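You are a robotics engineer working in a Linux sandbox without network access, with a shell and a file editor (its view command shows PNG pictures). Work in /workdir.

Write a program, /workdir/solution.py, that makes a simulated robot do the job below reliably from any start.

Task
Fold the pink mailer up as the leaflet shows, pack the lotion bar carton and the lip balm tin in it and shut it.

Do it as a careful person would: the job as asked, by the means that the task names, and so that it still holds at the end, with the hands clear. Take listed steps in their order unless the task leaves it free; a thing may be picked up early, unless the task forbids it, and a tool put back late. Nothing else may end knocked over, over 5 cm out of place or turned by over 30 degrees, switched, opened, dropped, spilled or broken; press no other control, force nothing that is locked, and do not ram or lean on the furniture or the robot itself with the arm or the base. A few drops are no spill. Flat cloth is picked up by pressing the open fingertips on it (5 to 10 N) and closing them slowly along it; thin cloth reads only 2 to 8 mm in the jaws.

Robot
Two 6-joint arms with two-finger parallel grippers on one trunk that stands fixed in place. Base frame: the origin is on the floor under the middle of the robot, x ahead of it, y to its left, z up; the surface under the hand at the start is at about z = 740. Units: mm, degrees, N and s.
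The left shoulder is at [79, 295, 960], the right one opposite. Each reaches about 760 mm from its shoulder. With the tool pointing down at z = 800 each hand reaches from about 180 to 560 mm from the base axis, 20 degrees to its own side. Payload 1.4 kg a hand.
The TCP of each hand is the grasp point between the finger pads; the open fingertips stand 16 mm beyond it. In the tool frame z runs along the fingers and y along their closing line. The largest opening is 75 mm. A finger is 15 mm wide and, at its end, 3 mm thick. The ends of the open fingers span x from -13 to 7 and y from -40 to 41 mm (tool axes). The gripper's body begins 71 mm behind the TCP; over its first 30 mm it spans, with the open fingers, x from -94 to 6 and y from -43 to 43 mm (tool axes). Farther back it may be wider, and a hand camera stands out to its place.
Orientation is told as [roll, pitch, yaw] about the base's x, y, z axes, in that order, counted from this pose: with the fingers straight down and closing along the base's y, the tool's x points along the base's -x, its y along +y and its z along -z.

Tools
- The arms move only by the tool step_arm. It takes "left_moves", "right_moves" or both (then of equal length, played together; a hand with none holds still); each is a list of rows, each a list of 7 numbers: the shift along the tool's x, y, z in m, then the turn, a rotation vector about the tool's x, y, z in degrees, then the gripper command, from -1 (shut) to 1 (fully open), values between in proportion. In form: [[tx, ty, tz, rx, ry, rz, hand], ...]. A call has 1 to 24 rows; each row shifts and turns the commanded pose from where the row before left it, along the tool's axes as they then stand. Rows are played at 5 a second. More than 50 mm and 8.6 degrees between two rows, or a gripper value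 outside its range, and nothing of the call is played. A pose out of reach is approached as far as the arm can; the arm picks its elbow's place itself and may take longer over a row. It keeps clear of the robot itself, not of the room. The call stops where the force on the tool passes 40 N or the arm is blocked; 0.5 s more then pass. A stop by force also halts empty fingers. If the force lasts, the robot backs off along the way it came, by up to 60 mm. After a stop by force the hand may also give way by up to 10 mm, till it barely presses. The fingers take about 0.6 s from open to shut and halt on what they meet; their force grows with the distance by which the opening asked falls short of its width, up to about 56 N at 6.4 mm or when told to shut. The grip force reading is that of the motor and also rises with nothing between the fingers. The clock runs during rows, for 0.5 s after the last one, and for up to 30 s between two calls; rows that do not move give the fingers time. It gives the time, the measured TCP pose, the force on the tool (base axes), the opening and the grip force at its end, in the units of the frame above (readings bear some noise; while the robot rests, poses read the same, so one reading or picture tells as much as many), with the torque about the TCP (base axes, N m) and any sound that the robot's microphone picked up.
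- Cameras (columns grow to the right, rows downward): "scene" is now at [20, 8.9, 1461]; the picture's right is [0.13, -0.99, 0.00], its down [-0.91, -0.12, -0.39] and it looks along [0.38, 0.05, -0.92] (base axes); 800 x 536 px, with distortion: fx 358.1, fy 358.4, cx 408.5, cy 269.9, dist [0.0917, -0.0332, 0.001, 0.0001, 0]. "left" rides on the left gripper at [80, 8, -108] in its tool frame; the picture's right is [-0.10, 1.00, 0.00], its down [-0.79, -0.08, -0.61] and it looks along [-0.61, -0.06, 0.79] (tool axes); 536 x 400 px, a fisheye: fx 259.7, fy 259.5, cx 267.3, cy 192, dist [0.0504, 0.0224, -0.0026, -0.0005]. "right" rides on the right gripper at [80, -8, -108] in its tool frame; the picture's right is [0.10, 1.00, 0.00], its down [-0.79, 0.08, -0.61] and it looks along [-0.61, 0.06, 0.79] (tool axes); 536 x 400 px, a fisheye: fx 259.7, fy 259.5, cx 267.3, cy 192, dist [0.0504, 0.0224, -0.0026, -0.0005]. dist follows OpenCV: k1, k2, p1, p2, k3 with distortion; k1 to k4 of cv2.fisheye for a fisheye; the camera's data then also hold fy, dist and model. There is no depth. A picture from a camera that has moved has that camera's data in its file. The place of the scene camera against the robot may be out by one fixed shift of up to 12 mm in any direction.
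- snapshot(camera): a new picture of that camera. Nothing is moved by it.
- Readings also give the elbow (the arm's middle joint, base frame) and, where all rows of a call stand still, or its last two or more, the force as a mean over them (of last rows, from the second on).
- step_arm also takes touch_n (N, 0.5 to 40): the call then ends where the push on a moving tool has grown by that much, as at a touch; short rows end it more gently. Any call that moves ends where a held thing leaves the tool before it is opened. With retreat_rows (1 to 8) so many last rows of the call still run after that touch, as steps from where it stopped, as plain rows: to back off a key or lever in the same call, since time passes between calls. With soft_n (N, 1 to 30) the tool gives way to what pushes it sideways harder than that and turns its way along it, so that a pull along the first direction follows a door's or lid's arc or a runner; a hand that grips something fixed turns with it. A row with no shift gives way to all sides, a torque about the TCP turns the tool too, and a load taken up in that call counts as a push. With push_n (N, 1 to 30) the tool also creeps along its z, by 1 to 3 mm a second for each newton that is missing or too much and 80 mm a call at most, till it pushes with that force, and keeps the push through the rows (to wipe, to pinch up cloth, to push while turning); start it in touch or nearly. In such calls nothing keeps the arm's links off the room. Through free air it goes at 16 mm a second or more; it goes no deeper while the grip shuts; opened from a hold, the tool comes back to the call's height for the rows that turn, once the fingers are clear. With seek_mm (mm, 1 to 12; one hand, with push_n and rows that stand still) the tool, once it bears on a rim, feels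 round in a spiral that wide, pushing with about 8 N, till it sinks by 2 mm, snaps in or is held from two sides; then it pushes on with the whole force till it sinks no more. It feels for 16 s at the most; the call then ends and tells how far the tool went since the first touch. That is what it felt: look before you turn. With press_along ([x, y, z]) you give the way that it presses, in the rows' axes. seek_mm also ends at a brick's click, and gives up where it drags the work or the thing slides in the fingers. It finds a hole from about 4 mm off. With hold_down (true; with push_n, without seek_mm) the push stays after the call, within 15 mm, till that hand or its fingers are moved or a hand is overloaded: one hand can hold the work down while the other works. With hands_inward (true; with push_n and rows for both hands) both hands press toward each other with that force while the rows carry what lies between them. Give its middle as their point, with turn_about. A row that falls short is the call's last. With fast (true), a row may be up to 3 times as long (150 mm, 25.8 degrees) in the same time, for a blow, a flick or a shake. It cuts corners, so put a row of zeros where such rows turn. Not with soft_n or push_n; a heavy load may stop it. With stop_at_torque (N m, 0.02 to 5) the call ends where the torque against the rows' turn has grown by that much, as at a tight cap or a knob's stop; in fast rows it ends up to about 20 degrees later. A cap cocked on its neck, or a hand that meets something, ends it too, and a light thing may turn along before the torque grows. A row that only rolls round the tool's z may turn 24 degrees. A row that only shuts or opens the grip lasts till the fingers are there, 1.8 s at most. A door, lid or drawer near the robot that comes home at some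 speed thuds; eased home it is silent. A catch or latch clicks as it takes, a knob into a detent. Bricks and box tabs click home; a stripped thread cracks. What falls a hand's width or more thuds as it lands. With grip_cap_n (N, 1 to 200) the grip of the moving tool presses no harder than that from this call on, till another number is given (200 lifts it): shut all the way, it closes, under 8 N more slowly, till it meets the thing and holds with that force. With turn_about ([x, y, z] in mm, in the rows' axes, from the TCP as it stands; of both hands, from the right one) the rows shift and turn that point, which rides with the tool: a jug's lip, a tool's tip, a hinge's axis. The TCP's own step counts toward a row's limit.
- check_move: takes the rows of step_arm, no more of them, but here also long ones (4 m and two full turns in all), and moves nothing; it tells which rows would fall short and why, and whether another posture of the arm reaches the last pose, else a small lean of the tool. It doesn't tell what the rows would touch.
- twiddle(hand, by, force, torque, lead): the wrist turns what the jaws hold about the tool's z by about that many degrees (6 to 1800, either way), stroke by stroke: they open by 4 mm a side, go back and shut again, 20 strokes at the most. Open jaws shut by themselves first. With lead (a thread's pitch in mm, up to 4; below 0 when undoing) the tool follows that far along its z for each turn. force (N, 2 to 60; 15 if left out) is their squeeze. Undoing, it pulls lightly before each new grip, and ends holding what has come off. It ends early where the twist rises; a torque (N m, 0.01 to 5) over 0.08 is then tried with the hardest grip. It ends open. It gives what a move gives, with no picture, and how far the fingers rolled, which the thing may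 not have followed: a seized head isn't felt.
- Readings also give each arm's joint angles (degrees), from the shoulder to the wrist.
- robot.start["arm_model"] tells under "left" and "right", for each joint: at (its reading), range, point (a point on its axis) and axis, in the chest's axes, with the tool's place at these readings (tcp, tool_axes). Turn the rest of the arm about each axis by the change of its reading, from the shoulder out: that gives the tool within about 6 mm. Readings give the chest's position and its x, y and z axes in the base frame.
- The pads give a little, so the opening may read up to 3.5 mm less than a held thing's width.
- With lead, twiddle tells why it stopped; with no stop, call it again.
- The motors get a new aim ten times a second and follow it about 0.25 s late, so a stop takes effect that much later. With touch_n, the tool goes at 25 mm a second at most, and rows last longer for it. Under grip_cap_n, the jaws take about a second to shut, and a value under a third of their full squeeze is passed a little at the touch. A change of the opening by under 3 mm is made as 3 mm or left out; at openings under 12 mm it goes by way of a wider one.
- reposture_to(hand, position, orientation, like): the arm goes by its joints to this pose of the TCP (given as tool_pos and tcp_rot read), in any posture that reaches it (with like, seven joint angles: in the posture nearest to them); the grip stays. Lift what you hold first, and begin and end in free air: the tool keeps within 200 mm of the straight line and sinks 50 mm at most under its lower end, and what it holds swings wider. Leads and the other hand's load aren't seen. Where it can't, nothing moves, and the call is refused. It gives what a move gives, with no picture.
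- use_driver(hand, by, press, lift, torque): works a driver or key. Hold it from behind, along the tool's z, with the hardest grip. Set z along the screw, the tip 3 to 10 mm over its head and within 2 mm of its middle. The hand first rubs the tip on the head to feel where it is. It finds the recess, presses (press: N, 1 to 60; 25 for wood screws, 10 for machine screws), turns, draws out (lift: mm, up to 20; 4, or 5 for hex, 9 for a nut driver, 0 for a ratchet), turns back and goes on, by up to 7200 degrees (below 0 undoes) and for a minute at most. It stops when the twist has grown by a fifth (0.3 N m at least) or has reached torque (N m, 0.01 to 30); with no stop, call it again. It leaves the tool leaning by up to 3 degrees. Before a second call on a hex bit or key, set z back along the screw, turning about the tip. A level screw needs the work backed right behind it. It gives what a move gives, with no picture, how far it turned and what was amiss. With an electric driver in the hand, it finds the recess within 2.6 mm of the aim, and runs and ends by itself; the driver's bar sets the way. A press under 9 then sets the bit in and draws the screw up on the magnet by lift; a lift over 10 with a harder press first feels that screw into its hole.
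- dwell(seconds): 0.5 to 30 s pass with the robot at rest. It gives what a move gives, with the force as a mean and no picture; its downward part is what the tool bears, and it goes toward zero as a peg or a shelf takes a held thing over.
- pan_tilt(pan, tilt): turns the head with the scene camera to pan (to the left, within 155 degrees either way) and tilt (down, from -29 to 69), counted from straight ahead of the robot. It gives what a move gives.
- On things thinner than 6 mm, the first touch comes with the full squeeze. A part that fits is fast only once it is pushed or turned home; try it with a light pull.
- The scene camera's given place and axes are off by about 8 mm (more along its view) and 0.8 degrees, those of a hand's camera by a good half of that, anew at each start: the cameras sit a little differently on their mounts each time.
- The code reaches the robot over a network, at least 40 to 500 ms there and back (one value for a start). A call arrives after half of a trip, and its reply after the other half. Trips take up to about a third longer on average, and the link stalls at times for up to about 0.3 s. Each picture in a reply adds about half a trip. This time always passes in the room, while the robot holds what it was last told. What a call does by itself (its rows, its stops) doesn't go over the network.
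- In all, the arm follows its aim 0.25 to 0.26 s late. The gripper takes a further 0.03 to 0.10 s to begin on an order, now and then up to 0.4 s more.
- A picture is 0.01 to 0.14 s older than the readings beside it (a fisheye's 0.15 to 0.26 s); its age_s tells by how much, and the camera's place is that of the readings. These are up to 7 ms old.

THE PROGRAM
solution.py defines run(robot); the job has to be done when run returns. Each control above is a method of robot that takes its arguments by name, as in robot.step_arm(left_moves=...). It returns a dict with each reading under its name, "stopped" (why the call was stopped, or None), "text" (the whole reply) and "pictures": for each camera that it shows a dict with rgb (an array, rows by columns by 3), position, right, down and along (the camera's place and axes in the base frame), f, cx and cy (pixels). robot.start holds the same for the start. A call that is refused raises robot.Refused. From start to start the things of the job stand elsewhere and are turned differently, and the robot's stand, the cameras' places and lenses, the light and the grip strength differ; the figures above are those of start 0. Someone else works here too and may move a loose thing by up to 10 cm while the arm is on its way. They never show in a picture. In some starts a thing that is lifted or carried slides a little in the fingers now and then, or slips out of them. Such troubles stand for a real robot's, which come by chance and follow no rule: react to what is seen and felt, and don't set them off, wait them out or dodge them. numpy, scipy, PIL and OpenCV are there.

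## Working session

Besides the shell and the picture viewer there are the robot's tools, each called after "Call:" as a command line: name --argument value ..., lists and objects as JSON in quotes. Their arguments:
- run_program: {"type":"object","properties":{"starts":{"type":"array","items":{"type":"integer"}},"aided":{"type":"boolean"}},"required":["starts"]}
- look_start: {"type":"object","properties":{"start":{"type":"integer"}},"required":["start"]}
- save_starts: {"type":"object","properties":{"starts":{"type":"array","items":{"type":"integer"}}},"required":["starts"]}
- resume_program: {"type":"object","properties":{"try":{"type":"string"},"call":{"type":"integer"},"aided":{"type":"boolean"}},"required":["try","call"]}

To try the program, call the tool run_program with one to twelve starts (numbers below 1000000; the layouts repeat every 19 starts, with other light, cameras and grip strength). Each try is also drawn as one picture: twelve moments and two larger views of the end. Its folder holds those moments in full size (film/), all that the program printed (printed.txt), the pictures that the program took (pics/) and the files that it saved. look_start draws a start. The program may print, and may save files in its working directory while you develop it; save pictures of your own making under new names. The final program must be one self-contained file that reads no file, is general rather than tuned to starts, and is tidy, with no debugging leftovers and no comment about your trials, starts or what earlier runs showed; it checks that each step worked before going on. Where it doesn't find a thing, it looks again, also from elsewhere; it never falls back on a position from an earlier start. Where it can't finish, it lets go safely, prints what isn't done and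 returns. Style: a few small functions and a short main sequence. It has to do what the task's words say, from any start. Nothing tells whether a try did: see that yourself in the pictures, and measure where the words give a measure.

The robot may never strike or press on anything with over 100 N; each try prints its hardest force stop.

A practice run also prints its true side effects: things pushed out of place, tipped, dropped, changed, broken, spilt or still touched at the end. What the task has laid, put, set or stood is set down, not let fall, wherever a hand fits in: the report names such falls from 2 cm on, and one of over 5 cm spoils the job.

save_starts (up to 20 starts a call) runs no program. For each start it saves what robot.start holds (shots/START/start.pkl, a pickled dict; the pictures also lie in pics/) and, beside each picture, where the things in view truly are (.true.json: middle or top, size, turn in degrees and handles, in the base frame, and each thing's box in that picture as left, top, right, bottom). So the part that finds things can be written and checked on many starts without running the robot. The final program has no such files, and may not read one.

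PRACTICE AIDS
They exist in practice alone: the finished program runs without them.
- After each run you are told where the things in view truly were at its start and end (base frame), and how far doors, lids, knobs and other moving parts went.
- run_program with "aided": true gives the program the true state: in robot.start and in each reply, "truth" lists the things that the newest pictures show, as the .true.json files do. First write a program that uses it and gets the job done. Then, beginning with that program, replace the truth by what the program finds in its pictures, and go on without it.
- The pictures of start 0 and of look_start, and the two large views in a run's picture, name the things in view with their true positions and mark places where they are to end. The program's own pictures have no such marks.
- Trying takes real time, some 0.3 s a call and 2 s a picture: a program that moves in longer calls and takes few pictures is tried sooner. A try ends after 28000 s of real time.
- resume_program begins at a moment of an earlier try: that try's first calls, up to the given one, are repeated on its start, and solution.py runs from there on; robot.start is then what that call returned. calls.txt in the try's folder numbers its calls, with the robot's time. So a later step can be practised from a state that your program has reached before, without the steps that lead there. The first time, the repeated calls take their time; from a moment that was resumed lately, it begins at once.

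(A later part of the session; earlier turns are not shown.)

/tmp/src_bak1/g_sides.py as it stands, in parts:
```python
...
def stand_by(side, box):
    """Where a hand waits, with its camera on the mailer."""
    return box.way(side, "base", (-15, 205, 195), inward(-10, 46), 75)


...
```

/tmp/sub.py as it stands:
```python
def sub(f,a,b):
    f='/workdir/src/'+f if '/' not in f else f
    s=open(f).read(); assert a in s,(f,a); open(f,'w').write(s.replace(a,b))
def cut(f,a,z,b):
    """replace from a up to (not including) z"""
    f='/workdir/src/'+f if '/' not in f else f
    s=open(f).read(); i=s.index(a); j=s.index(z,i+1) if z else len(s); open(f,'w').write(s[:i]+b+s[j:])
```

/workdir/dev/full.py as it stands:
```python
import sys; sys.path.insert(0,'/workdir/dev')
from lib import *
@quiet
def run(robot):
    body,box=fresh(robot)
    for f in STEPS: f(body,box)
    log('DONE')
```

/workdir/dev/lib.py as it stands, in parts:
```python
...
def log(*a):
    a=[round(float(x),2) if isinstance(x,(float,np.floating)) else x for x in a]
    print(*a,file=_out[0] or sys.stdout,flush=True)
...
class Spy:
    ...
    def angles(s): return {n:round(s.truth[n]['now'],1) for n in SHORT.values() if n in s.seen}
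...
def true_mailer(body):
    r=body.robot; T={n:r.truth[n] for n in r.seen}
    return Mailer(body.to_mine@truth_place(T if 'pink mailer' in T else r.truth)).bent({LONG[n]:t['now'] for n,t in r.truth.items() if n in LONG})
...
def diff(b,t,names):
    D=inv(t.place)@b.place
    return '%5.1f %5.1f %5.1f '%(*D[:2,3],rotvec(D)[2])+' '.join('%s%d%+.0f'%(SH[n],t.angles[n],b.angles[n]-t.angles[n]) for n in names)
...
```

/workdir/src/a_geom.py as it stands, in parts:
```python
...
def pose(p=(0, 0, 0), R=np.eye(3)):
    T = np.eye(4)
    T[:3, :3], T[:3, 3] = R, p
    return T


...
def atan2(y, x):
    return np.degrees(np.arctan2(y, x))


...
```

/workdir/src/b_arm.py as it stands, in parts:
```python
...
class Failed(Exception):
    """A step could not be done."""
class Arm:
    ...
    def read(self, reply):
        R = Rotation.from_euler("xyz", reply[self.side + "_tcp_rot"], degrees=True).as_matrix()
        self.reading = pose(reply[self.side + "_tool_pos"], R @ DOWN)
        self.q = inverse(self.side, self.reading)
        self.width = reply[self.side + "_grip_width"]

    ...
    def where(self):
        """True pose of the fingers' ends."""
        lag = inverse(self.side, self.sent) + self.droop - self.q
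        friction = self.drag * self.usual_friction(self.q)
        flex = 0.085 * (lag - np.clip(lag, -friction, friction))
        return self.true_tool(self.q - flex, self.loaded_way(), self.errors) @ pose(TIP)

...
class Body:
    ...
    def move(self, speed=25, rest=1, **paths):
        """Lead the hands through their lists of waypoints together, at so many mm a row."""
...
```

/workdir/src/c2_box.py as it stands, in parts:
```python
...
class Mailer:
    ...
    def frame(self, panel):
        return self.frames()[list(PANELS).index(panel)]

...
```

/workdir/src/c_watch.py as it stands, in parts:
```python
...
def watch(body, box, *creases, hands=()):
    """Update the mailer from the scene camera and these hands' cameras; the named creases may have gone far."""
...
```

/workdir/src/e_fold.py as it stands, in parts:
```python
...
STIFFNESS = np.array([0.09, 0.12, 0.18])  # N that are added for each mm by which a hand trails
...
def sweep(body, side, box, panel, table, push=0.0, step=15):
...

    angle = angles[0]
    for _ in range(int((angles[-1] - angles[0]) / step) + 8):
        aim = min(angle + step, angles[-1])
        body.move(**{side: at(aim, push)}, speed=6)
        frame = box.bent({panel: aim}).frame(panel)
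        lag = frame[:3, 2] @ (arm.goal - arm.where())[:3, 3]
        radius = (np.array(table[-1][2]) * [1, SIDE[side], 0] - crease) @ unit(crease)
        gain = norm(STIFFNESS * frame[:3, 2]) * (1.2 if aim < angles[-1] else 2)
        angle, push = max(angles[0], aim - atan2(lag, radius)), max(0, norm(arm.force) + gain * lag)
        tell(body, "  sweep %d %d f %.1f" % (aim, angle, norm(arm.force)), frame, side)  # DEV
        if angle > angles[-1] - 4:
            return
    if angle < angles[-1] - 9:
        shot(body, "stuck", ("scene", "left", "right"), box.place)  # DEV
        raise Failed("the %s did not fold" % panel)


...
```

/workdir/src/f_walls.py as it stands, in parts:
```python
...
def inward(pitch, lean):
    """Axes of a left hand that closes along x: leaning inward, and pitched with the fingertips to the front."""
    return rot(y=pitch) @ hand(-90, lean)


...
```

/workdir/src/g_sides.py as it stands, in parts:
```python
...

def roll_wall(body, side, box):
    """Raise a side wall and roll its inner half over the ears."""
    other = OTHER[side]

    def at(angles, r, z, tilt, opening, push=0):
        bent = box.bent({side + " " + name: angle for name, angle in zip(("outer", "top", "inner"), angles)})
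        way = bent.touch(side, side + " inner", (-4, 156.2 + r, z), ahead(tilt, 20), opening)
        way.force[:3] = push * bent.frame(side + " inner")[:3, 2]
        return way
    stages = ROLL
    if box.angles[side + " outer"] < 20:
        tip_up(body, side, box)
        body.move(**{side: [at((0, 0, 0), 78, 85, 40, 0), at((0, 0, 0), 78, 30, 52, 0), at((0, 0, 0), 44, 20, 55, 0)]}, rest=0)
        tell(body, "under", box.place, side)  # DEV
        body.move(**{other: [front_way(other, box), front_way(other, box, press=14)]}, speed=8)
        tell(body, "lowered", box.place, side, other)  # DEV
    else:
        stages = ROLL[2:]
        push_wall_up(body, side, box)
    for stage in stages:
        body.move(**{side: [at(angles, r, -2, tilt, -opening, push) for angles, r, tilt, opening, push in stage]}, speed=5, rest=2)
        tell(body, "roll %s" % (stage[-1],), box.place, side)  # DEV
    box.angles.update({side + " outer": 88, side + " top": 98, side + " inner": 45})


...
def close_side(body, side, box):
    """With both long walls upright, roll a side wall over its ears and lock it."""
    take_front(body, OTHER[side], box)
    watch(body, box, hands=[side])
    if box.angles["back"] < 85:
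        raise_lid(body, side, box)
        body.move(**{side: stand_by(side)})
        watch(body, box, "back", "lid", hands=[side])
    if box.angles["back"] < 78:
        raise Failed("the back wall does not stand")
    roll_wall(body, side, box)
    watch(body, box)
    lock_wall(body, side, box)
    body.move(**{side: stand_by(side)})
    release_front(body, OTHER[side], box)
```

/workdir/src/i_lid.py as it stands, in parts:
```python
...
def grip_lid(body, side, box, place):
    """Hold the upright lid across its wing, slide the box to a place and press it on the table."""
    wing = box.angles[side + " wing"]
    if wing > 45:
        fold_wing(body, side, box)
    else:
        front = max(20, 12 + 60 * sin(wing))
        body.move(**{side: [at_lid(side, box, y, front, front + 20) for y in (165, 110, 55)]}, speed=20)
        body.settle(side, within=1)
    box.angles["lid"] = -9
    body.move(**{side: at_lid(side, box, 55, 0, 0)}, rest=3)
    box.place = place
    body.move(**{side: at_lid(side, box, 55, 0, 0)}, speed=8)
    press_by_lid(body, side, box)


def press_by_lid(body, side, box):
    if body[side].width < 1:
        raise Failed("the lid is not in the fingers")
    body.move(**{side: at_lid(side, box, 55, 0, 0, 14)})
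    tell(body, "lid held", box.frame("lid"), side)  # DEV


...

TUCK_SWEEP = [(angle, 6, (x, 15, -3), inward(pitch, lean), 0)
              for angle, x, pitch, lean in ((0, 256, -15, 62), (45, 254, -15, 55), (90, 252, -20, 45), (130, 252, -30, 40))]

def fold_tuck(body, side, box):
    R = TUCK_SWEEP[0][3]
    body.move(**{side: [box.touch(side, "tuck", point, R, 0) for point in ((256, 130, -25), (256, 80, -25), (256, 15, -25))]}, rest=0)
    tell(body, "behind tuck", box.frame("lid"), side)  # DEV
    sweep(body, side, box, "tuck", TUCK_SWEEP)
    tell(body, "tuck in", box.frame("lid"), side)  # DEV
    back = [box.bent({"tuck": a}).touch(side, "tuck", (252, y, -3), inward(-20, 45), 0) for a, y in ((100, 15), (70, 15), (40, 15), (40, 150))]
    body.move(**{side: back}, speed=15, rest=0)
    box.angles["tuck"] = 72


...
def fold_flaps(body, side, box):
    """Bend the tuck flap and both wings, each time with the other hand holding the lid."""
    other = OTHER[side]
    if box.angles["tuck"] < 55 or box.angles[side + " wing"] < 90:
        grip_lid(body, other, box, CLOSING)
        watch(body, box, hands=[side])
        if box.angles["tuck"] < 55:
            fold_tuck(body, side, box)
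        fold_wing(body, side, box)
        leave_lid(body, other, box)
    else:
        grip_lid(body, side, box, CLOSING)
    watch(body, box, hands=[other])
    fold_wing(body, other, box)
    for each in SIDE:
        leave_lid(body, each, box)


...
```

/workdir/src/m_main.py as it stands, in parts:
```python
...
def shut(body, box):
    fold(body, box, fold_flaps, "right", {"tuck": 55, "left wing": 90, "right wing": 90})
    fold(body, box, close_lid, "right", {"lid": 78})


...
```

```bash
cd /workdir && for r in 083_start53 081_start53 081_start38 081_start45; do echo $r; sed -n '/^behind tuck/,/^tuck in/p' runs/$r/out.txt | sed -E "s/ (F|B|L[otiw]|R[otiw]|[LR][fb]e)=[-0-9.]+//g; s/  */ /g; s/\[ /[/g; s/ w 0.0//" | cut -c1-130; done
```

```text
083_start53
behind tuck r [256.1 -17.6 -24. ] err [0.1 -2.6 1. ] lid=-11.2 tuck=1 397 5 741 -93.0 0
 sweep 15 0 f 0.0 r [259.3 -17.2 -16.9] err [3.9 -2.2 -13.9] lid=-11.2 tuck=10.1 397 6 741 -93.0 0
 sweep 15 0 f 1.5 r [259.7 -17.3 -14.6] err [4.4 -2.3 -11.6] lid=-11.2 tuck=11.8 396 6 742 -93.0 0
 sweep 15 0 f 2.8 r [260. -17.7 -13. ] err [4.6 -2.7 -10. ] lid=-11.2 tuck=12.9 396 6 742 -93.0 0
 sweep 15 6 f 3.9 r [259.6 -17.7 -9.7] err [4.3 -2.7 -6.7] lid=-11.2 tuck=16.3 396 6 741 -93.0 0
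 sweep 21 24 f 4.7 r [258.9 -17.4 -0.7] err [3.9 -2.4 2.3] lid=-11.1 tuck=29.9 396 6 741 -93.0 0
 sweep 39 37 f 4.4 r [256.6 -17.3 -4.4] err [2.4 -2.3 -1.4] lid=-11.2 tuck=41.9 396 6 741 -93.0 0
 sweep 52 43 f 4.6 r [254. -14.6 -9.5] err [0.3 0.4 -6.5] lid=-11.2 tuck=48.8 396 6 741 -93.0 0
 sweep 58 59 f 5.7 r [252.6 -14. -2.6] err [-0.8 1. 0.4] lid=-11.2 tuck=66.2 396 6 741 -93.0 0
 sweep 74 97 f 5.6 r [259.6 -14.4 13.9] err [6.9 0.6 16.9] lid=-11.3 tuck=100.4 396 6 741 -93.0 0
 sweep 112 126 f 2.2 r [259.2 -22.9 7.6] err [7.2 -7.9 10.6] lid=-11.5 tuck=52 396 6 741 -93.0 0
tuck in r [187.3 -22.9 40.9] err [-12.5 -7.9 2.7] lid=-11.5 tuck=52 396 6 741 -93.0 0
behind tuck r [255.7 -9.2 18.5] err [-5.9 5.8 8.5] lid=-11.9 tuck=39.4 397 -8 741 -90.0 0
 sweep 15 19 f 0.0 r [254.7 -15.8 0.4] err [-0.6 -0.8 3.4] lid=-11.9 tuck=39.4 397 -8 742 -90.0 0
 sweep 34 35 f 0.0 r [255.2 -13.6 -2.5] err [0.7 1.4 0.5] lid=-12 tuck=41.1 397 -8 742 -90.0 0
 sweep 50 45 f 0.0 r [255.5 -14.6 -6.8] err [1.8 0.4 -3.8] lid=-12 tuck=50.9 397 -8 741 -90.0 0
 sweep 60 54 f 0.6 r [253.6 -14.4 -7. ] err [0.2 0.6 -4. ] lid=-12 tuck=60.4 397 -8 741 -90.0 0
 sweep 69 63 f 1.3 r [252.5 -14.2 -7.3] err [-0.4 0.8 -4.3] lid=-12 tuck=70.3 397 -8 741 -90.0 0
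 sweep 78 74 f 2.2 r [251.9 -13.8 -5.5] err [-0.6 1.2 -2.5] lid=-12 tuck=81.5 397 -8 741 -90.0 0
 sweep 89 83 f 2.7 r [250.4 -14. -7.2] err [-1.6 1. -4.2] lid=-12 tuck=90.9 397 -8 741 -90.0 0
 sweep 98 101 f 3.6 r [254.1 -16. -1.1] err [2.1 -1. 1.9] lid=-12 tuck=107.4 397 -8 742 -90.0 0
 sweep 116 109 f 3.2 r [252.9 -15.4 -7.9] err [0.9 -0.4 -4.9] lid=-12 tuck=115.4 397 -8 742 -90.0 0
 sweep 124 110 f 4.2 r [247.5 -14.8 -12.8] err [-4.5 0.2 -9.8] lid=-7.3 tuck=115.5 398 -8 745 -89.0 4
 sweep 125 115 f 6.0 r [243.1 -15.4 -10. ] err [-8.9 -0.4 -7. ] lid=0.9 tuck=115.5 399 -8 750 -89.0 10
 sweep 130 125 f 6.0 r [240.8 -14.8 -6.2] err [-11.2 0.2 -3.2] lid=13.1 tuck=115.4 401 -8 758 -89.0 19
 sweep 130 126 f 6.0 r [240.9 -14.5 -5.3] err [-11.1 0.5 -2.3] lid=14.6 tuck=115.4 402 -8 759 -89.0 20
tuck in r [197.5 -14.5 25.5] err [8.9 0.5 -7. ] lid=14.6 tuck=115.4 402 -8 759 -89.0 20
081_start53
behind tuck r [255.8 -17. -23.8] err [-0.2 -2. 1.2] lid=-10.3 tuck=1.2 396 5 741 -93.0 0
 sweep 15 0 f 0.0 r [260.2 -16.4 -17.7] err [4.9 -1.4 -14.7] lid=-10.2 tuck=9.9 395 5 741 -93.0 0
 sweep 15 0 f 1.6 r [260.3 -16.5 -15.5] err [4.9 -1.5 -12.5] lid=-10.2 tuck=12.3 395 5 741 -93.0 0
 sweep 15 0 f 3.0 r [260.5 -16.9 -14.2] err [5.1 -1.9 -11.2] lid=-10.2 tuck=13.3 395 5 741 -93.0 0
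 sweep 15 2 f 4.3 r [260.4 -16.9 -11.9] err [5. -1.9 -8.9] lid=-10.2 tuck=15.3 395 5 741 -93.0 0
 sweep 17 17 f 5.3 r [260.1 -17.1 -2.8] err [4.8 -2.1 0.2] lid=-10.2 tuck=26.4 395 5 741 -93.0 0
 sweep 32 37 f 5.3 r [257.7 -15.5 0.5] err [3.1 -0.5 3.5] lid=-10.2 tuck=43.3 395 5 741 -93.0 0
 sweep 52 61 f 4.8 r [254.6 -14.1 3. ] err [1. 0.9 6. ] lid=-10.3 tuck=68.7 395 5 741 -93.0 0
 sweep 76 73 f 3.7 r [253.2 -13.7 -5.1] err [0.6 1.3 -2.1] lid=-10.4 tuck=82 395 5 741 -93.0 0
 sweep 88 84 f 4.2 r [252. -13. -5.6] err [-0. 2. -2.6] lid=-10.4 tuck=92.9 395 5 741 -93.0 0
 sweep 99 103 f 4.7 r [258.2 -14.3 -0.4] err [6.2 0.7 2.6] lid=-10.5 tuck=110 395 5 741 -93.0 0
 sweep 118 116 f 4.2 r [255.9 -15.1 -4. ] err [3.9 -0.1 -1. ] lid=-10.5 tuck=123.9 395 5 741 -93.0 0
 sweep 130 130 f 4.4 r [255.2 -14.8 -3. ] err [3.2 0.2 0. ] lid=-10.6 tuck=136 395 5 741 -93.0 0
tuck in r [186.5 -14.8 35. ] err [-2.1 0.2 2.4] lid=-10.6 tuck=136 395 5 741 -93.0 0
081_start38
behind tuck r [255.9 -14.6 -22.9] err [-0.1 0.4 2.1] lid=-10.5 tuck=0.7 398 -11 742 -94.0 0
 sweep 15 0 f 0.0 r [260.2 -15. -16.7] err [4.9 -0. -13.7] lid=-10.3 tuck=9.1 398 -11 741 -95.0 0
 sweep 15 0 f 1.5 r [260.4 -15. -15.3] err [5.1 0. -12.3] lid=-10.2 tuck=10 398 -11 741 -95.0 0
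 sweep 15 0 f 2.9 r [260.7 -15.1 -14. ] err [5.4 -0.1 -11. ] lid=-10.2 tuck=11.1 398 -11 741 -95.0 0
 sweep 15 3 f 4.1 r [261.1 -15.1 -11. ] err [5.8 -0.1 -8. ] lid=-10.2 tuck=13.7 398 -11 741 -95.0 0
 sweep 18 19 f 5.0 r [260.5 -14.9 -2.8] err [5.3 0.1 0.2] lid=-10.2 tuck=24.6 398 -11 741 -95.0 0
 sweep 34 38 f 5.0 r [258.8 -14.7 -0.1] err [4.3 0.3 2.9] lid=-10.1 tuck=40 398 -11 741 -95.0 0
 sweep 53 59 f 4.6 r [257.2 -14.5 1.6] err [3.5 0.5 4.6] lid=-10.2 tuck=63.9 398 -11 741 -95.0 0
 sweep 74 74 f 3.8 r [255.8 -14.7 -3.1] err [3.1 0.3 -0.1] lid=-10.2 tuck=80.3 398 -11 741 -95.0 0
 sweep 89 86 f 3.8 r [255.4 -13.1 -5.2] err [3.4 1.9 -2.2] lid=-10.3 tuck=92.4 398 -11 741 -95.0 0
 sweep 101 102 f 4.3 r [256.3 -15.2 -2. ] err [4.3 -0.2 1. ] lid=-10.3 tuck=109.1 398 -11 741 -95.0 0
 sweep 117 119 f 4.1 r [255.1 -15.8 -2. ] err [3.1 -0.8 1. ] lid=-10.4 tuck=125.8 398 -11 741 -95.0 0
 sweep 130 130 f 3.9 r [254. -15.2 -2.3] err [2. -0.2 0.7] lid=-10.4 tuck=137.8 398 -11 742 -95.0 0
tuck in r [186.8 -15.2 33.7] err [-1.8 -0.2 1.1] lid=-10.4 tuck=137.8 398 -11 742 -95.0 0
081_start45
behind tuck r [255. -14.7 -22.6] err [-1. 0.3 2.4] lid=-9.8 tuck=0.9 398 1 742 -94.0 0
 sweep 15 0 f 0.0 r [258.8 -15.7 -16.2] err [3.4 -0.7 -13.2] lid=-9.3 tuck=9.2 398 1 741 -95.0 0
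 sweep 15 0 f 1.5 r [259.1 -15.2 -14.5] err [3.7 -0.2 -11.5] lid=-9.2 tuck=10.8 398 1 741 -95.0 0
 sweep 15 0 f 2.8 r [259.4 -15.5 -14.1] err [4.1 -0.5 -11.1] lid=-9.2 tuck=11.3 398 1 741 -95.0 0
 sweep 15 3 f 4.0 r [259.2 -15.6 -11.5] err [3.9 -0.6 -8.5] lid=-9.2 tuck=13.7 398 1 741 -95.0 0
 sweep 18 16 f 4.9 r [258.7 -15.5 -4.3] err [3.5 -0.5 -1.3] lid=-9.2 tuck=23.1 398 1 741 -95.0 0
 sweep 31 37 f 5.1 r [257.1 -15.2 1.3] err [2.4 -0.2 4.3] lid=-9.2 tuck=39.2 398 1 741 -95.0 0
 sweep 52 56 f 4.5 r [255.7 -14.8 -0.3] err [2. 0.2 2.7] lid=-9.2 tuck=60.2 398 1 741 -95.0 0
 sweep 71 75 f 4.0 r [254.2 -14.7 -0.1] err [1.4 0.3 2.9] lid=-9.2 tuck=80.2 398 1 741 -95.0 0
 sweep 90 86 f 3.5 r [252.1 -12.9 -5.4] err [0.1 2.1 -2.4] lid=-9.2 tuck=92.5 398 1 741 -95.0 0
 sweep 101 105 f 4.0 r [253.6 -15.4 -0.5] err [1.6 -0.4 2.5] lid=-9.3 tuck=110.3 398 1 741 -95.0 0
 sweep 120 119 f 3.4 r [253.6 -14.6 -3.9] err [1.6 0.4 -0.9] lid=-9.4 tuck=124.5 398 1 741 -95.0 0
 sweep 130 130 f 3.6 r [252.3 -15.8 -2.6] err [0.3 -0.8 0.4] lid=-9.4 tuck=135.3 398 1 741 -95.0 0
tuck in r [188. -15.8 32.5] err [-0.6 -0.8 -0. ] lid=-9.4 tuck=135.3 398 1 741 -95.0 0
```

```bash
cd /workdir && cat > /tmp/e.py <<'E'
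exec(open('/tmp/sub.py').read())
cut('i_lid.py','TUCK_SWEEP = ','def fold_tuck','''TUCK_SWEEP = [(angle, most, (x, 15, -3), inward(pitch, lean), 0) for angle, most, x, pitch, lean in (
    (0, 6, 253, -15, 62), (45, 5.2, 251, -15, 55), (90, 4.8, 250, -20, 45), (130, 5.2, 250, -30, 40))]


''')
sub('e_fold.py','''        gain = norm(STIFFNESS * frame[:3, 2]) * (1.2 if aim < angles[-1] else 2)
''','''        stuck = atan2(lag, radius) > 0.75 * step
        gain = norm(STIFFNESS * frame[:3, 2]) * (2 if aim == angles[-1] else 1.2 if stuck or lag < 0 else 0.8)
''')
sub('i_lid.py','''    press_by_lid(body, side, box)


def press_by_lid(body, side, box):''','''    press_by_lid(body, side, box, 10)


def press_by_lid(body, side, box, force):''')
sub('i_lid.py','55, 0, 0, 14)','55, 0, 0, force)')
sub('i_lid.py','    press_by_lid(body, side, box)\n','    press_by_lid(body, side, box, 13)\n')
sub('i_lid.py','''    box.angles["tuck"] = 72
''','''    body.move(**{side: stand_by(side)})
    watch(body, box, "tuck", hands=[side])
    if box.angles["tuck"] < 58:
        raise Failed("the tuck flap sprang back")
''')
sub('i_lid.py','["tuck"] < 55','["tuck"] < 56')
sub('m_main.py','"tuck": 55','"tuck": 50')
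sub('g_sides.py','''    roll_wall(body, side, box)
    watch(body, box)
''','''    before = body[OTHER[side]].where()
    roll_wall(body, side, box)
    box.place = pose((body[OTHER[side]].where() - before)[:3, 3] * [1, 1, 0]) @ box.place
    log("ROLLED", (body[OTHER[side]].where() - before)[:3, 3], body.robot.truth and diff(box, true_mailer(body), []))  # DEV
''')
E
python3 /tmp/e.py; cp dev/full.py solution.py
```

```text
(no output)
```

Call:
run_program --starts '[39,40,41,42,44,46,48,49,51,52,55,56]' --aided true

```text
start 39: the program ran to its end; ended at 860 s after 484 calls; force stops 0; side effects: none; picture: runs/084_start39/film.png
truly, at the start (base frame, mm): pink mailer middle [363.0, -16.0, 741.0], turned -82.0 degrees; lotion bar carton middle [462.0, 233.0, 749.0], turned -62.0 degrees; pink mailer inside top [367.0, -15.0, 743.0], turned -82.0 degrees; lip balm tin middle [494.0, -371.0, 748.0], turned -109.0 degrees; pink mailer right wall top middle [386.0, -167.0, 741.0], turned to -0.0 degrees (shut 90.0, open 0.0); pink mailer right outer wall middle [381.0, -133.0, 741.0], turned to -0.0 degrees (shut 90.0, open 0.0); pink mailer right inner wall middle [391.0, -199.0, 741.0], turned to -0.0 degrees (shut 90.0, open 0.0); pink mailer right front ear middle [299.0, -134.0, 741.0], turned to -0.0 degrees (shut 90.0, open 0.0); pink mailer right back ear middle [459.0, -110.0, 741.0], turned to 0.0 degrees (shut 90.0, open 0.0); pink mailer front wall middle [282.0, -28.0, 741.0], turned to 0.0 degrees (shut 90.0, open 0.0); pink mailer back wall middle [444.0, -3.0, 741.0], turned to -0.0 degrees (shut 90.0, open 0.0); pink mailer right lid wing middle [538.0, -90.0, 741.0], turned to 0.0 degrees (shut 90.0, open 0.0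); pink mailer lid middle [524.0, 8.0, 741.0], turned to -0.0 degrees (shut 90.0, open 0.0); pink mailer left front ear middle [268.0, 79.0, 741.0], turned to -0.0 degrees (shut 90.0, open 0.0); pink mailer left outer wall middle [346.0, 102.0, 741.0], turned to -0.0 degrees (shut 90.0, open 0.0); pink mailer left back ear middle [427.0, 103.0, 741.0], turned to 0.0 degrees (shut 90.0, open 0.0)
truly, at the end (base frame, mm): pink mailer left wall top middle [428.0, 76.0, 803.0], turned to 90.2 degrees (shut 90.0, open 0.0); pink mailer right wall top middle [415.0, -94.0, 803.0], turned to 90.4 degrees (shut 90.0, open 0.0); pink mailer left outer wall middle [428.0, 79.0, 772.0], turned to 89.5 degrees (shut 90.0, open 0.0); pink mailer right outer wall middle [415.0, -97.0, 772.0], turned to 89.5 degrees (shut 90.0, open 0.0); pink mailer left inner wall middle [428.0, 72.0, 773.0], turned to 89.1 degrees (shut 90.0, open 0.0); pink mailer right inner wall middle [416.0, -90.0, 773.0], turned to 88.9 degrees (shut 90.0, open 0.0); pink mailer lid middle [422.0, -9.0, 800.0], turned to 91.4 degrees (shut 90.0, open 0.0); pink mailer front wall middle [370.0, -5.0, 772.0], turned to 89.2 degrees (shut 90.0, open 0.0); pink mailer back wall middle [472.0, -13.0, 772.0], turned to 91.2 degrees (shut 90.0, open 0.0); mailer leaflet middle [785.0, -75.0, 873.0], turned -84.0 degrees
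truly, parts that move: pink mailer right wall top turns from 90 (shut) to 0 (open) degrees: -0 at the start, -0 to 98.9 on the way, 90.4 at the end; pink mailer right outer wall turns from 90 (shut) to 0 (open) degrees: -0 at the start, -0 to 90.4 on the way, 89.5 at the end; pink mailer right inner wall turns from 90 (shut) to 0 (open) degrees: -0 at the start, -0 to 109.2 on the way, 88.9 at the end; pink mailer right front ear turns from 90 (shut) to 0 (open) degrees: -0 at the start, -18.8 to 167.7 on the way, 89.4 at the end; pink mailer right back ear turns from 90 (shut) to 0 (open) degrees: 0 at the start, -42.5 to 169.4 on the way, 89.5 at the end; pink mailer front wall turns from 90 (shut) to 0 (open) degrees: 0 at the start, 0 to 145.4 on the way, 89.2 at the end; pink mailer back wall turns from 90 (shut) to 0 (open) degrees: -0 at the start, -0 to 152.4 on the way, 91.2 at the end; pink mailer right lid wing turns from 90 (shut) to 0 (open) degrees: 0 at the start, 0 to 172 on the way, 103.3 at the end

start 40: the program ran to its end; ended at 923 s after 549 calls; force stops 0; side effects: none; picture: runs/084_start40/film.png
truly, at the start (base frame, mm): pink mailer middle [314.0, 91.0, 741.0], turned -97.0 degrees; lotion bar carton middle [415.0, 339.0, 749.0], turned -85.0 degrees; pink mailer inside top [318.0, 90.0, 743.0], turned -97.0 degrees; lip balm tin middle [441.0, -291.0, 748.0], turned -63.0 degrees; pink mailer left inner wall middle [336.0, 275.0, 741.0], turned to -0.0 degrees (shut 90.0, open 0.0); pink mailer left wall top middle [332.0, 243.0, 741.0], turned to -0.0 degrees (shut 90.0, open 0.0); pink mailer left front ear middle [247.0, 207.0, 741.0], turned to -0.0 degrees (shut 90.0, open 0.0); pink mailer left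 outer wall middle [328.0, 209.0, 741.0], turned to -0.0 degrees (shut 90.0, open 0.0); pink mailer right inner wall middle [292.0, -94.0, 741.0], turned to -0.0 degrees (shut 90.0, open 0.0)
truly, at the end (base frame, mm): pink mailer right wall top middle [394.0, -97.0, 803.0], turned to 90.1 degrees (shut 90.0, open 0.0); pink mailer left wall top middle [410.0, 73.0, 802.0], turned to 93.8 degrees (shut 90.0, open 0.0); pink mailer right outer wall middle [394.0, -100.0, 772.0], turned to 89.5 degrees (shut 90.0, open 0.0); pink mailer left outer wall middle [410.0, 76.0, 772.0], turned to 89.6 degrees (shut 90.0, open 0.0); pink mailer right inner wall middle [394.0, -93.0, 773.0], turned to 89.2 degrees (shut 90.0, open 0.0); pink mailer left inner wall middle [410.0, 69.0, 772.0], turned to 85.6 degrees (shut 90.0, open 0.0); pink mailer left lid wing middle [410.0, 61.0, 778.0], turned to 99.0 degrees (shut 90.0, open 0.0); pink mailer lid middle [402.0, -12.0, 800.0], turned to 91.4 degrees (shut 90.0, open 0.0); pink mailer front wall middle [350.0, -7.0, 772.0], turned to 89.2 degrees (shut 90.0, open 0.0); pink mailer back wall middle [453.0, -17.0, 772.0], turned to 91.2 degrees (shut 90.0, open 0.0); mailer leaflet middle [751.0, 27.0, 873.0], turned -85.0 degrees
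truly, parts that move: pink mailer left inner wall turns from 90 (shut) to 0 (open) degrees: -0 at the start, -0 to 109.2 on the way, 85.6 at the end; pink mailer left wall top turns from 90 (shut) to 0 (open) degrees: -0 at the start, -0 to 99.6 on the way, 93.8 at the end; pink mailer left front ear turns from 90 (shut) to 0 (open) degrees: -0 at the start, -18.4 to 171.9 on the way, 90.1 at the end; pink mailer left outer wall turns from 90 (shut) to 0 (open) degrees: -0 at the start, -0 to 90.4 on the way, 89.6 at the end; pink mailer right inner wall turns from 90 (shut) to 0 (open) degrees: -0 at the start, -0 to 104.1 on the way, 89.2 at the end; pink mailer left back ear turns from 90 (shut) to 0 (open) degrees: 0 at the start, -45.7 to 172 on the way, 89.5 at the end; pink mailer left lid wing turns from 90 (shut) to 0 (open) degrees: 0 at the start, 0 to 172 on the way, 99 at the end; pink mailer front wall turns from 90 (shut) to 0 (open) degrees: 0 at the start, 0 to 145.1 on the way, 89.2 at the end
Trouble: the box could not be held by its side

start 41: the program ran to its end; ended at 837 s after 469 calls; force stops 0; side effects: none; picture: runs/084_start41/film.png
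truly, at the start (base frame, mm): pink mailer middle [383.0, 40.0, 741.0], turned -87.0 degrees; lotion bar carton middle [511.0, 355.0, 749.0], turned -98.0 degrees; pink mailer inside top [387.0, 40.0, 743.0], turned -87.0 degrees; lip balm tin middle [510.0, -287.0, 748.0], turned -111.0 degrees; pink mailer left outer wall middle [378.0, 159.0, 741.0], turned to -0.0 degrees (shut 90.0, open 0.0); pink mailer right front ear middle [308.0, -72.0, 741.0], turned to -0.0 degrees (shut 90.0, open 0.0); pink mailer left wall top middle [376.0, 192.0, 741.0], turned to -0.0 degrees (shut 90.0, open 0.0); pink mailer left inner wall middle [375.0, 225.0, 741.0], turned to -0.0 degrees (shut 90.0, open 0.0); pink mailer left front ear middle [298.0, 143.0, 741.0], turned to -0.0 degrees (shut 90.0, open 0.0); pink mailer right outer wall middle [389.0, -79.0, 741.0], turned to -0.0 degrees (shut 90.0, open 0.0); pink mailer right wall top middle [390.0, -113.0, 741.0], turned to -0.0 degrees (shut 90.0, open 0.0); pink mailer right inner wall middle [392.0, -146.0, 741.0], turned to -0.0 degrees (shut 90.0, open 0.0); pink mailer left back ear middle [459.0, 151.0, 741.0], turned to 0.0 degrees (shut 90.0, open 0.0); pink mailer front wall middle [302.0, 36.0, 741.0], turned to -0.0 degrees (shut 90.0, open 0.0); pink mailer right back ear middle [469.0, -64.0, 741.0], turned to 0.0 degrees (shut 90.0, open 0.0); pink mailer back wall middle [465.0, 43.0, 741.0], turned to -0.0 degrees (shut 90.0, open 0.0)
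truly, at the end (base frame, mm): pink mailer right wall top middle [405.0, -79.0, 803.0], turned to 90.3 degrees (shut 90.0, open 0.0); pink mailer left wall top middle [419.0, 91.0, 802.0], turned to 90.5 degrees (shut 90.0, open 0.0); pink mailer right outer wall middle [405.0, -82.0, 772.0], turned to 89.5 degrees (shut 90.0, open 0.0); pink mailer right inner wall middle [406.0, -75.0, 773.0], turned to 89.0 degrees (shut 90.0, open 0.0); pink mailer left outer wall middle [419.0, 94.0, 772.0], turned to 89.5 degrees (shut 90.0, open 0.0); pink mailer left inner wall middle [419.0, 87.0, 773.0], turned to 88.8 degrees (shut 90.0, open 0.0); pink mailer lid middle [412.0, 6.0, 800.0], turned to 91.4 degrees (shut 90.0, open 0.0); pink mailer front wall middle [360.0, 10.0, 772.0], turned to 89.2 degrees (shut 90.0, open 0.0); mailer leaflet middle [798.0, 39.0, 873.0], turned -84.0 degrees
truly, parts that move: pink mailer left outer wall turns from 90 (shut) to 0 (open) degrees: -0 at the start, -0.5 to 90.4 on the way, 89.5 at the end; pink mailer right front ear turns from 90 (shut) to 0 (open) degrees: -0 at the start, -25.2 to 171.4 on the way, 89.4 at the end; pink mailer left wall top turns from 90 (shut) to 0 (open) degrees: -0 at the start, -0.5 to 98.4 on the way, 90.5 at the end; pink mailer left inner wall turns from 90 (shut) to 0 (open) degrees: -0 at the start, -0 to 107 on the way, 88.8 at the end; pink mailer left front ear turns from 90 (shut) to 0 (open) degrees: -0 at the start, -25.2 to 172 on the way, 90.1 at the end; pink mailer right outer wall turns from 90 (shut) to 0 (open) degrees: -0 at the start, -0 to 90.4 on the way, 89.5 at the end; pink mailer right wall top turns from 90 (shut) to 0 (open) degrees: -0 at the start, -0 to 99.5 on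 the way, 90.3 at the end; pink mailer right inner wall turns from 90 (shut) to 0 (open) degrees: -0 at the start, -0 to 107.9 on the way, 89 at the end

start 42: the program ran to its end; ended at 826 s after 484 calls; force stops 0; side effects: none; picture: runs/084_start42/film.png
truly, at the start (base frame, mm): pink mailer middle [407.0, 9.0, 741.0], turned -100.0 degrees; lotion bar carton middle [462.0, 334.0, 749.0], turned -61.0 degrees; pink mailer inside top [411.0, 8.0, 743.0], turned -100.0 degrees; lip balm tin middle [483.0, -285.0, 748.0], turned -87.0 degrees; pink mailer left front ear middle [346.0, 129.0, 741.0], turned to -0.0 degrees (shut 90.0, open 0.0); pink mailer left wall top middle [434.0, 160.0, 741.0], turned to -0.0 degrees (shut 90.0, open 0.0); pink mailer left outer wall middle [428.0, 126.0, 741.0], turned to -0.0 degrees (shut 90.0, open 0.0); pink mailer left inner wall middle [439.0, 192.0, 741.0], turned to -0.0 degrees (shut 90.0, open 0.0); pink mailer front wall middle [327.0, 23.0, 741.0], turned to 0.0 degrees (shut 90.0, open 0.0); pink mailer left back ear middle [505.0, 101.0, 741.0], turned to 0.0 degrees (shut 90.0, open 0.0); pink mailer back wall middle [488.0, -5.0, 741.0], turned to -0.0 degrees (shut 90.0, open 0.0); pink mailer left lid wing middle [584.0, 79.0, 741.0], turned to 0.0 degrees (shut 90.0, open 0.0); pink mailer right front ear middle [309.0, -83.0, 741.0], turned to -0.0 degrees (shut 90.0, open 0.0); pink mailer right outer wall middle [386.0, -108.0, 741.0], turned to -0.0 degrees (shut 90.0, open 0.0); pink mailer lid middle [567.0, -19.0, 741.0], turned to -0.0 degrees (shut 90.0, open 0.0); pink mailer right back ear middle [468.0, -111.0, 741.0], turned to 0.0 degrees (shut 90.0, open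 0.0)
truly, at the end (base frame, mm): pink mailer right wall top middle [389.0, -97.0, 802.0], turned to 91.3 degrees (shut 90.0, open 0.0); pink mailer left wall top middle [401.0, 73.0, 802.0], turned to 91.6 degrees (shut 90.0, open 0.0); pink mailer right outer wall middle [389.0, -100.0, 772.0], turned to 89.5 degrees (shut 90.0, open 0.0); pink mailer left outer wall middle [401.0, 76.0, 772.0], turned to 89.6 degrees (shut 90.0, open 0.0); pink mailer right inner wall middle [389.0, -93.0, 773.0], turned to 88.0 degrees (shut 90.0, open 0.0); pink mailer left inner wall middle [401.0, 69.0, 773.0], turned to 87.8 degrees (shut 90.0, open 0.0); pink mailer lid middle [395.0, -12.0, 800.0], turned to 91.4 degrees (shut 90.0, open 0.0); pink mailer front wall middle [343.0, -8.0, 772.0], turned to 89.2 degrees (shut 90.0, open 0.0); mailer leaflet middle [748.0, 149.0, 873.0], turned -75.0 degrees
truly, parts that move: pink mailer left front ear turns from 90 (shut) to 0 (open) degrees: -0 at the start, -18.8 to 169.3 on the way, 90 at the end; pink mailer left wall top turns from 90 (shut) to 0 (open) degrees: -0 at the start, -0 to 98.2 on the way, 91.6 at the end; pink mailer left outer wall turns from 90 (shut) to 0 (open) degrees: -0 at the start, -0 to 90.4 on the way, 89.6 at the end; pink mailer left inner wall turns from 90 (shut) to 0 (open) degrees: -0 at the start, -0 to 107.6 on the way, 87.8 at the end; pink mailer front wall turns from 90 (shut) to 0 (open) degrees: 0 at the start, 0 to 145.4 on the way, 89.2 at the end; pink mailer left back ear turns from 90 (shut) to 0 (open) degrees: 0 at the start, -45.3 to 172 on the way, 89.5 at the end; pink mailer back wall turns from 90 (shut) to 0 (open) degrees: -0 at the start, -0 to 153.6 on the way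, 91.2 at the end; pink mailer left lid wing turns from 90 (shut) to 0 (open) degrees: 0 at the start, 0 to 172 on the way, 99 at the end

start 44: the program ran to its end; ended at 817 s after 475 calls; force stops 0; side effects: none; picture: runs/084_start44/film.png
truly, at the start (base frame, mm): pink mailer middle [391.0, -99.0, 741.0], turned -109.0 degrees; lotion bar carton middle [503.0, 255.0, 749.0], turned -74.0 degrees; pink mailer inside top [395.0, -100.0, 743.0], turned -109.0 degrees; lip balm tin middle [514.0, -352.0, 748.0], turned -105.0 degrees; pink mailer left front ear middle [349.0, 29.0, 741.0], turned to -0.0 degrees (shut 90.0, open 0.0); pink mailer front wall middle [314.0, -73.0, 741.0], turned to 0.0 degrees (shut 90.0, open 0.0); pink mailer left outer wall middle [429.0, 14.0, 741.0], turned to -0.0 degrees (shut 90.0, open 0.0); pink mailer left wall top middle [440.0, 46.0, 741.0], turned to -0.0 degrees (shut 90.0, open 0.0); pink mailer left inner wall middle [450.0, 77.0, 741.0], turned to -0.0 degrees (shut 90.0, open 0.0); pink mailer right front ear middle [281.0, -175.0, 741.0], turned to -0.0 degrees (shut 90.0, open 0.0); pink mailer right inner wall middle [332.0, -275.0, 741.0], turned to -0.0 degrees (shut 90.0, open 0.0); pink mailer left back ear middle [502.0, -22.0, 741.0], turned to 0.0 degrees (shut 90.0, open 0.0); pink mailer back wall middle [469.0, -125.0, 741.0], turned to -0.0 degrees (shut 90.0, open 0.0); pink mailer right wall top middle [342.0, -244.0, 741.0], turned to -0.0 degrees (shut 90.0, open 0.0); pink mailer right outer wall middle [353.0, -212.0, 741.0], turned to -0.0 degrees (shut 90.0, open 0.0); pink mailer right back ear middle [433.0, -226.0, 741.0], turned to 0.0 degrees (shut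 90.0, open 0.0)
truly, at the end (base frame, mm): pink mailer left wall top middle [414.0, 84.0, 802.0], turned to 90.7 degrees (shut 90.0, open 0.0); pink mailer right wall top middle [400.0, -86.0, 803.0], turned to 90.1 degrees (shut 90.0, open 0.0); pink mailer left outer wall middle [414.0, 87.0, 772.0], turned to 89.5 degrees (shut 90.0, open 0.0); pink mailer right outer wall middle [400.0, -90.0, 772.0], turned to 89.5 degrees (shut 90.0, open 0.0); pink mailer left inner wall middle [413.0, 80.0, 773.0], turned to 88.6 degrees (shut 90.0, open 0.0); pink mailer right inner wall middle [401.0, -83.0, 773.0], turned to 89.2 degrees (shut 90.0, open 0.0); pink mailer lid middle [407.0, -1.0, 800.0], turned to 91.5 degrees (shut 90.0, open 0.0); pink mailer front wall middle [355.0, 3.0, 772.0], turned to 89.3 degrees (shut 90.0, open 0.0); pink mailer back wall middle [458.0, -5.0, 772.0], turned to 91.2 degrees (shut 90.0, open 0.0)
truly, parts that move: pink mailer left front ear turns from 90 (shut) to 0 (open) degrees: -0 at the start, -17.5 to 168.2 on the way, 89.4 at the end; pink mailer front wall turns from 90 (shut) to 0 (open) degrees: 0 at the start, 0 to 144.8 on the way, 89.3 at the end; pink mailer left outer wall turns from 90 (shut) to 0 (open) degrees: -0 at the start, -0 to 90.4 on the way, 89.5 at the end; pink mailer left wall top turns from 90 (shut) to 0 (open) degrees: -0 at the start, -0 to 97.9 on the way, 90.7 at the end; pink mailer left inner wall turns from 90 (shut) to 0 (open) degrees: -0 at the start, -0 to 106.4 on the way, 88.6 at the end; pink mailer right front ear turns from 90 (shut) to 0 (open) degrees: -0 at the start, -17.5 to 167.6 on the way, 89.4 at the end; pink mailer right inner wall turns from 90 (shut) to 0 (open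) degrees: -0 at the start, -0 to 108.5 on the way, 89.2 at the end; pink mailer left back ear turns from 90 (shut) to 0 (open) degrees: 0 at the start, -37.1 to 172 on the way, 89.5 at the end

start 46: the program ran to its end; ended at 850 s after 463 calls; force stops 0; side effects: none; picture: runs/084_start46/film.png
truly, at the start (base frame, mm): pink mailer middle [464.0, -68.0, 741.0], turned -63.0 degrees; lotion bar carton middle [591.0, 256.0, 749.0], turned -73.0 degrees; pink mailer inside top [467.0, -66.0, 743.0], turned -63.0 degrees; lip balm tin middle [595.0, -347.0, 748.0], turned -105.0 degrees; pink mailer right front ear middle [440.0, -200.0, 741.0], turned to -0.0 degrees (shut 90.0, open 0.0); pink mailer left inner wall middle [381.0, 98.0, 741.0], turned to -0.0 degrees (shut 90.0, open 0.0)
truly, at the end (base frame, mm): pink mailer right wall top middle [399.0, -79.0, 802.0], turned to 90.6 degrees (shut 90.0, open 0.0); pink mailer left wall top middle [413.0, 90.0, 802.0], turned to 91.0 degrees (shut 90.0, open 0.0); pink mailer right outer wall middle [399.0, -83.0, 772.0], turned to 89.5 degrees (shut 90.0, open 0.0); pink mailer left outer wall middle [413.0, 94.0, 772.0], turned to 89.6 degrees (shut 90.0, open 0.0); pink mailer right inner wall middle [399.0, -76.0, 773.0], turned to 88.7 degrees (shut 90.0, open 0.0); pink mailer left inner wall middle [413.0, 87.0, 773.0], turned to 88.3 degrees (shut 90.0, open 0.0); pink mailer lid middle [406.0, 5.0, 800.0], turned to 91.5 degrees (shut 90.0, open 0.0); pink mailer front wall middle [354.0, 10.0, 772.0], turned to 89.3 degrees (shut 90.0, open 0.0); pink mailer back wall middle [457.0, 1.0, 772.0], turned to 91.1 degrees (shut 90.0, open 0.0)
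truly, parts that move: pink mailer right front ear turns from 90 (shut) to 0 (open) degrees: -0 at the start, -20.7 to 172 on the way, 89.4 at the end; pink mailer left inner wall turns from 90 (shut) to 0 (open) degrees: -0 at the start, -0 to 109.2 on the way, 88.3 at the end; pink mailer left wall top turns from 90 (shut) to 0 (open) degrees: -0 at the start, -0.4 to 99 on the way, 91 at the end; pink mailer left outer wall turns from 90 (shut) to 0 (open) degrees: -0 at the start, -0 to 90.4 on the way, 89.6 at the end; pink mailer left back ear turns from 90 (shut) to 0 (open) degrees: 0 at the start, -39.9 to 172 on the way, 89.4 at the end; pink mailer right inner wall turns from 90 (shut) to 0 (open) degrees: -0 at the start, -0 to 109.2 on the way, 88.7 at the end; pink mailer right wall top turns from 90 (shut) to 0 (open) degrees: -0 at the start, -0 to 98.7 on the way, 90.6 at the end; pink mailer front wall turns from 90 (shut) to 0 (open) degrees: 0 at the start, 0 to 146.2 on the way, 89.3 at the end

start 48: the program ran to its end; ended at 1032 s after 534 calls; force stops 0; side effects: none; picture: runs/084_start48/film.png
truly, at the start (base frame, mm): pink mailer middle [324.0, -11.0, 741.0], turned -89.0 degrees; lotion bar carton middle [431.0, 224.0, 749.0], turned -102.0 degrees; pink mailer inside top [328.0, -11.0, 743.0], turned -89.0 degrees; lip balm tin middle [450.0, -359.0, 748.0], turned -93.0 degrees; pink mailer right inner wall middle [328.0, -197.0, 741.0], turned to -0.0 degrees (shut 90.0, open 0.0); pink mailer right wall top middle [328.0, -164.0, 741.0], turned to -0.0 degrees (shut 90.0, open 0.0); pink mailer right outer wall middle [327.0, -130.0, 741.0], turned to -0.0 degrees (shut 90.0, open 0.0); pink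 mailer right back ear middle [407.0, -117.0, 741.0], turned to 0.0 degrees (shut 90.0, open 0.0); pink mailer right front ear middle [246.0, -121.0, 741.0], turned to -0.0 degrees (shut 90.0, open 0.0); pink mailer left front ear middle [242.0, 94.0, 741.0], turned to -0.0 degrees (shut 90.0, open 0.0); pink mailer left outer wall middle [322.0, 108.0, 741.0], turned to -0.0 degrees (shut 90.0, open 0.0); pink mailer right lid wing middle [489.0, -107.0, 741.0], turned to 0.0 degrees (shut 90.0, open 0.0); pink mailer front wall middle [243.0, -13.0, 741.0], turned to 0.0 degrees (shut 90.0, open 0.0); pink mailer left wall top middle [321.0, 141.0, 741.0], turned to -0.0 degrees (shut 90.0, open 0.0); pink mailer left inner wall middle [320.0, 174.0, 741.0], turned to -0.0 degrees (shut 90.0, open 0.0); pink mailer back wall middle [407.0, -10.0, 741.0], turned to -0.0 degrees (shut 90.0, open 0.0)
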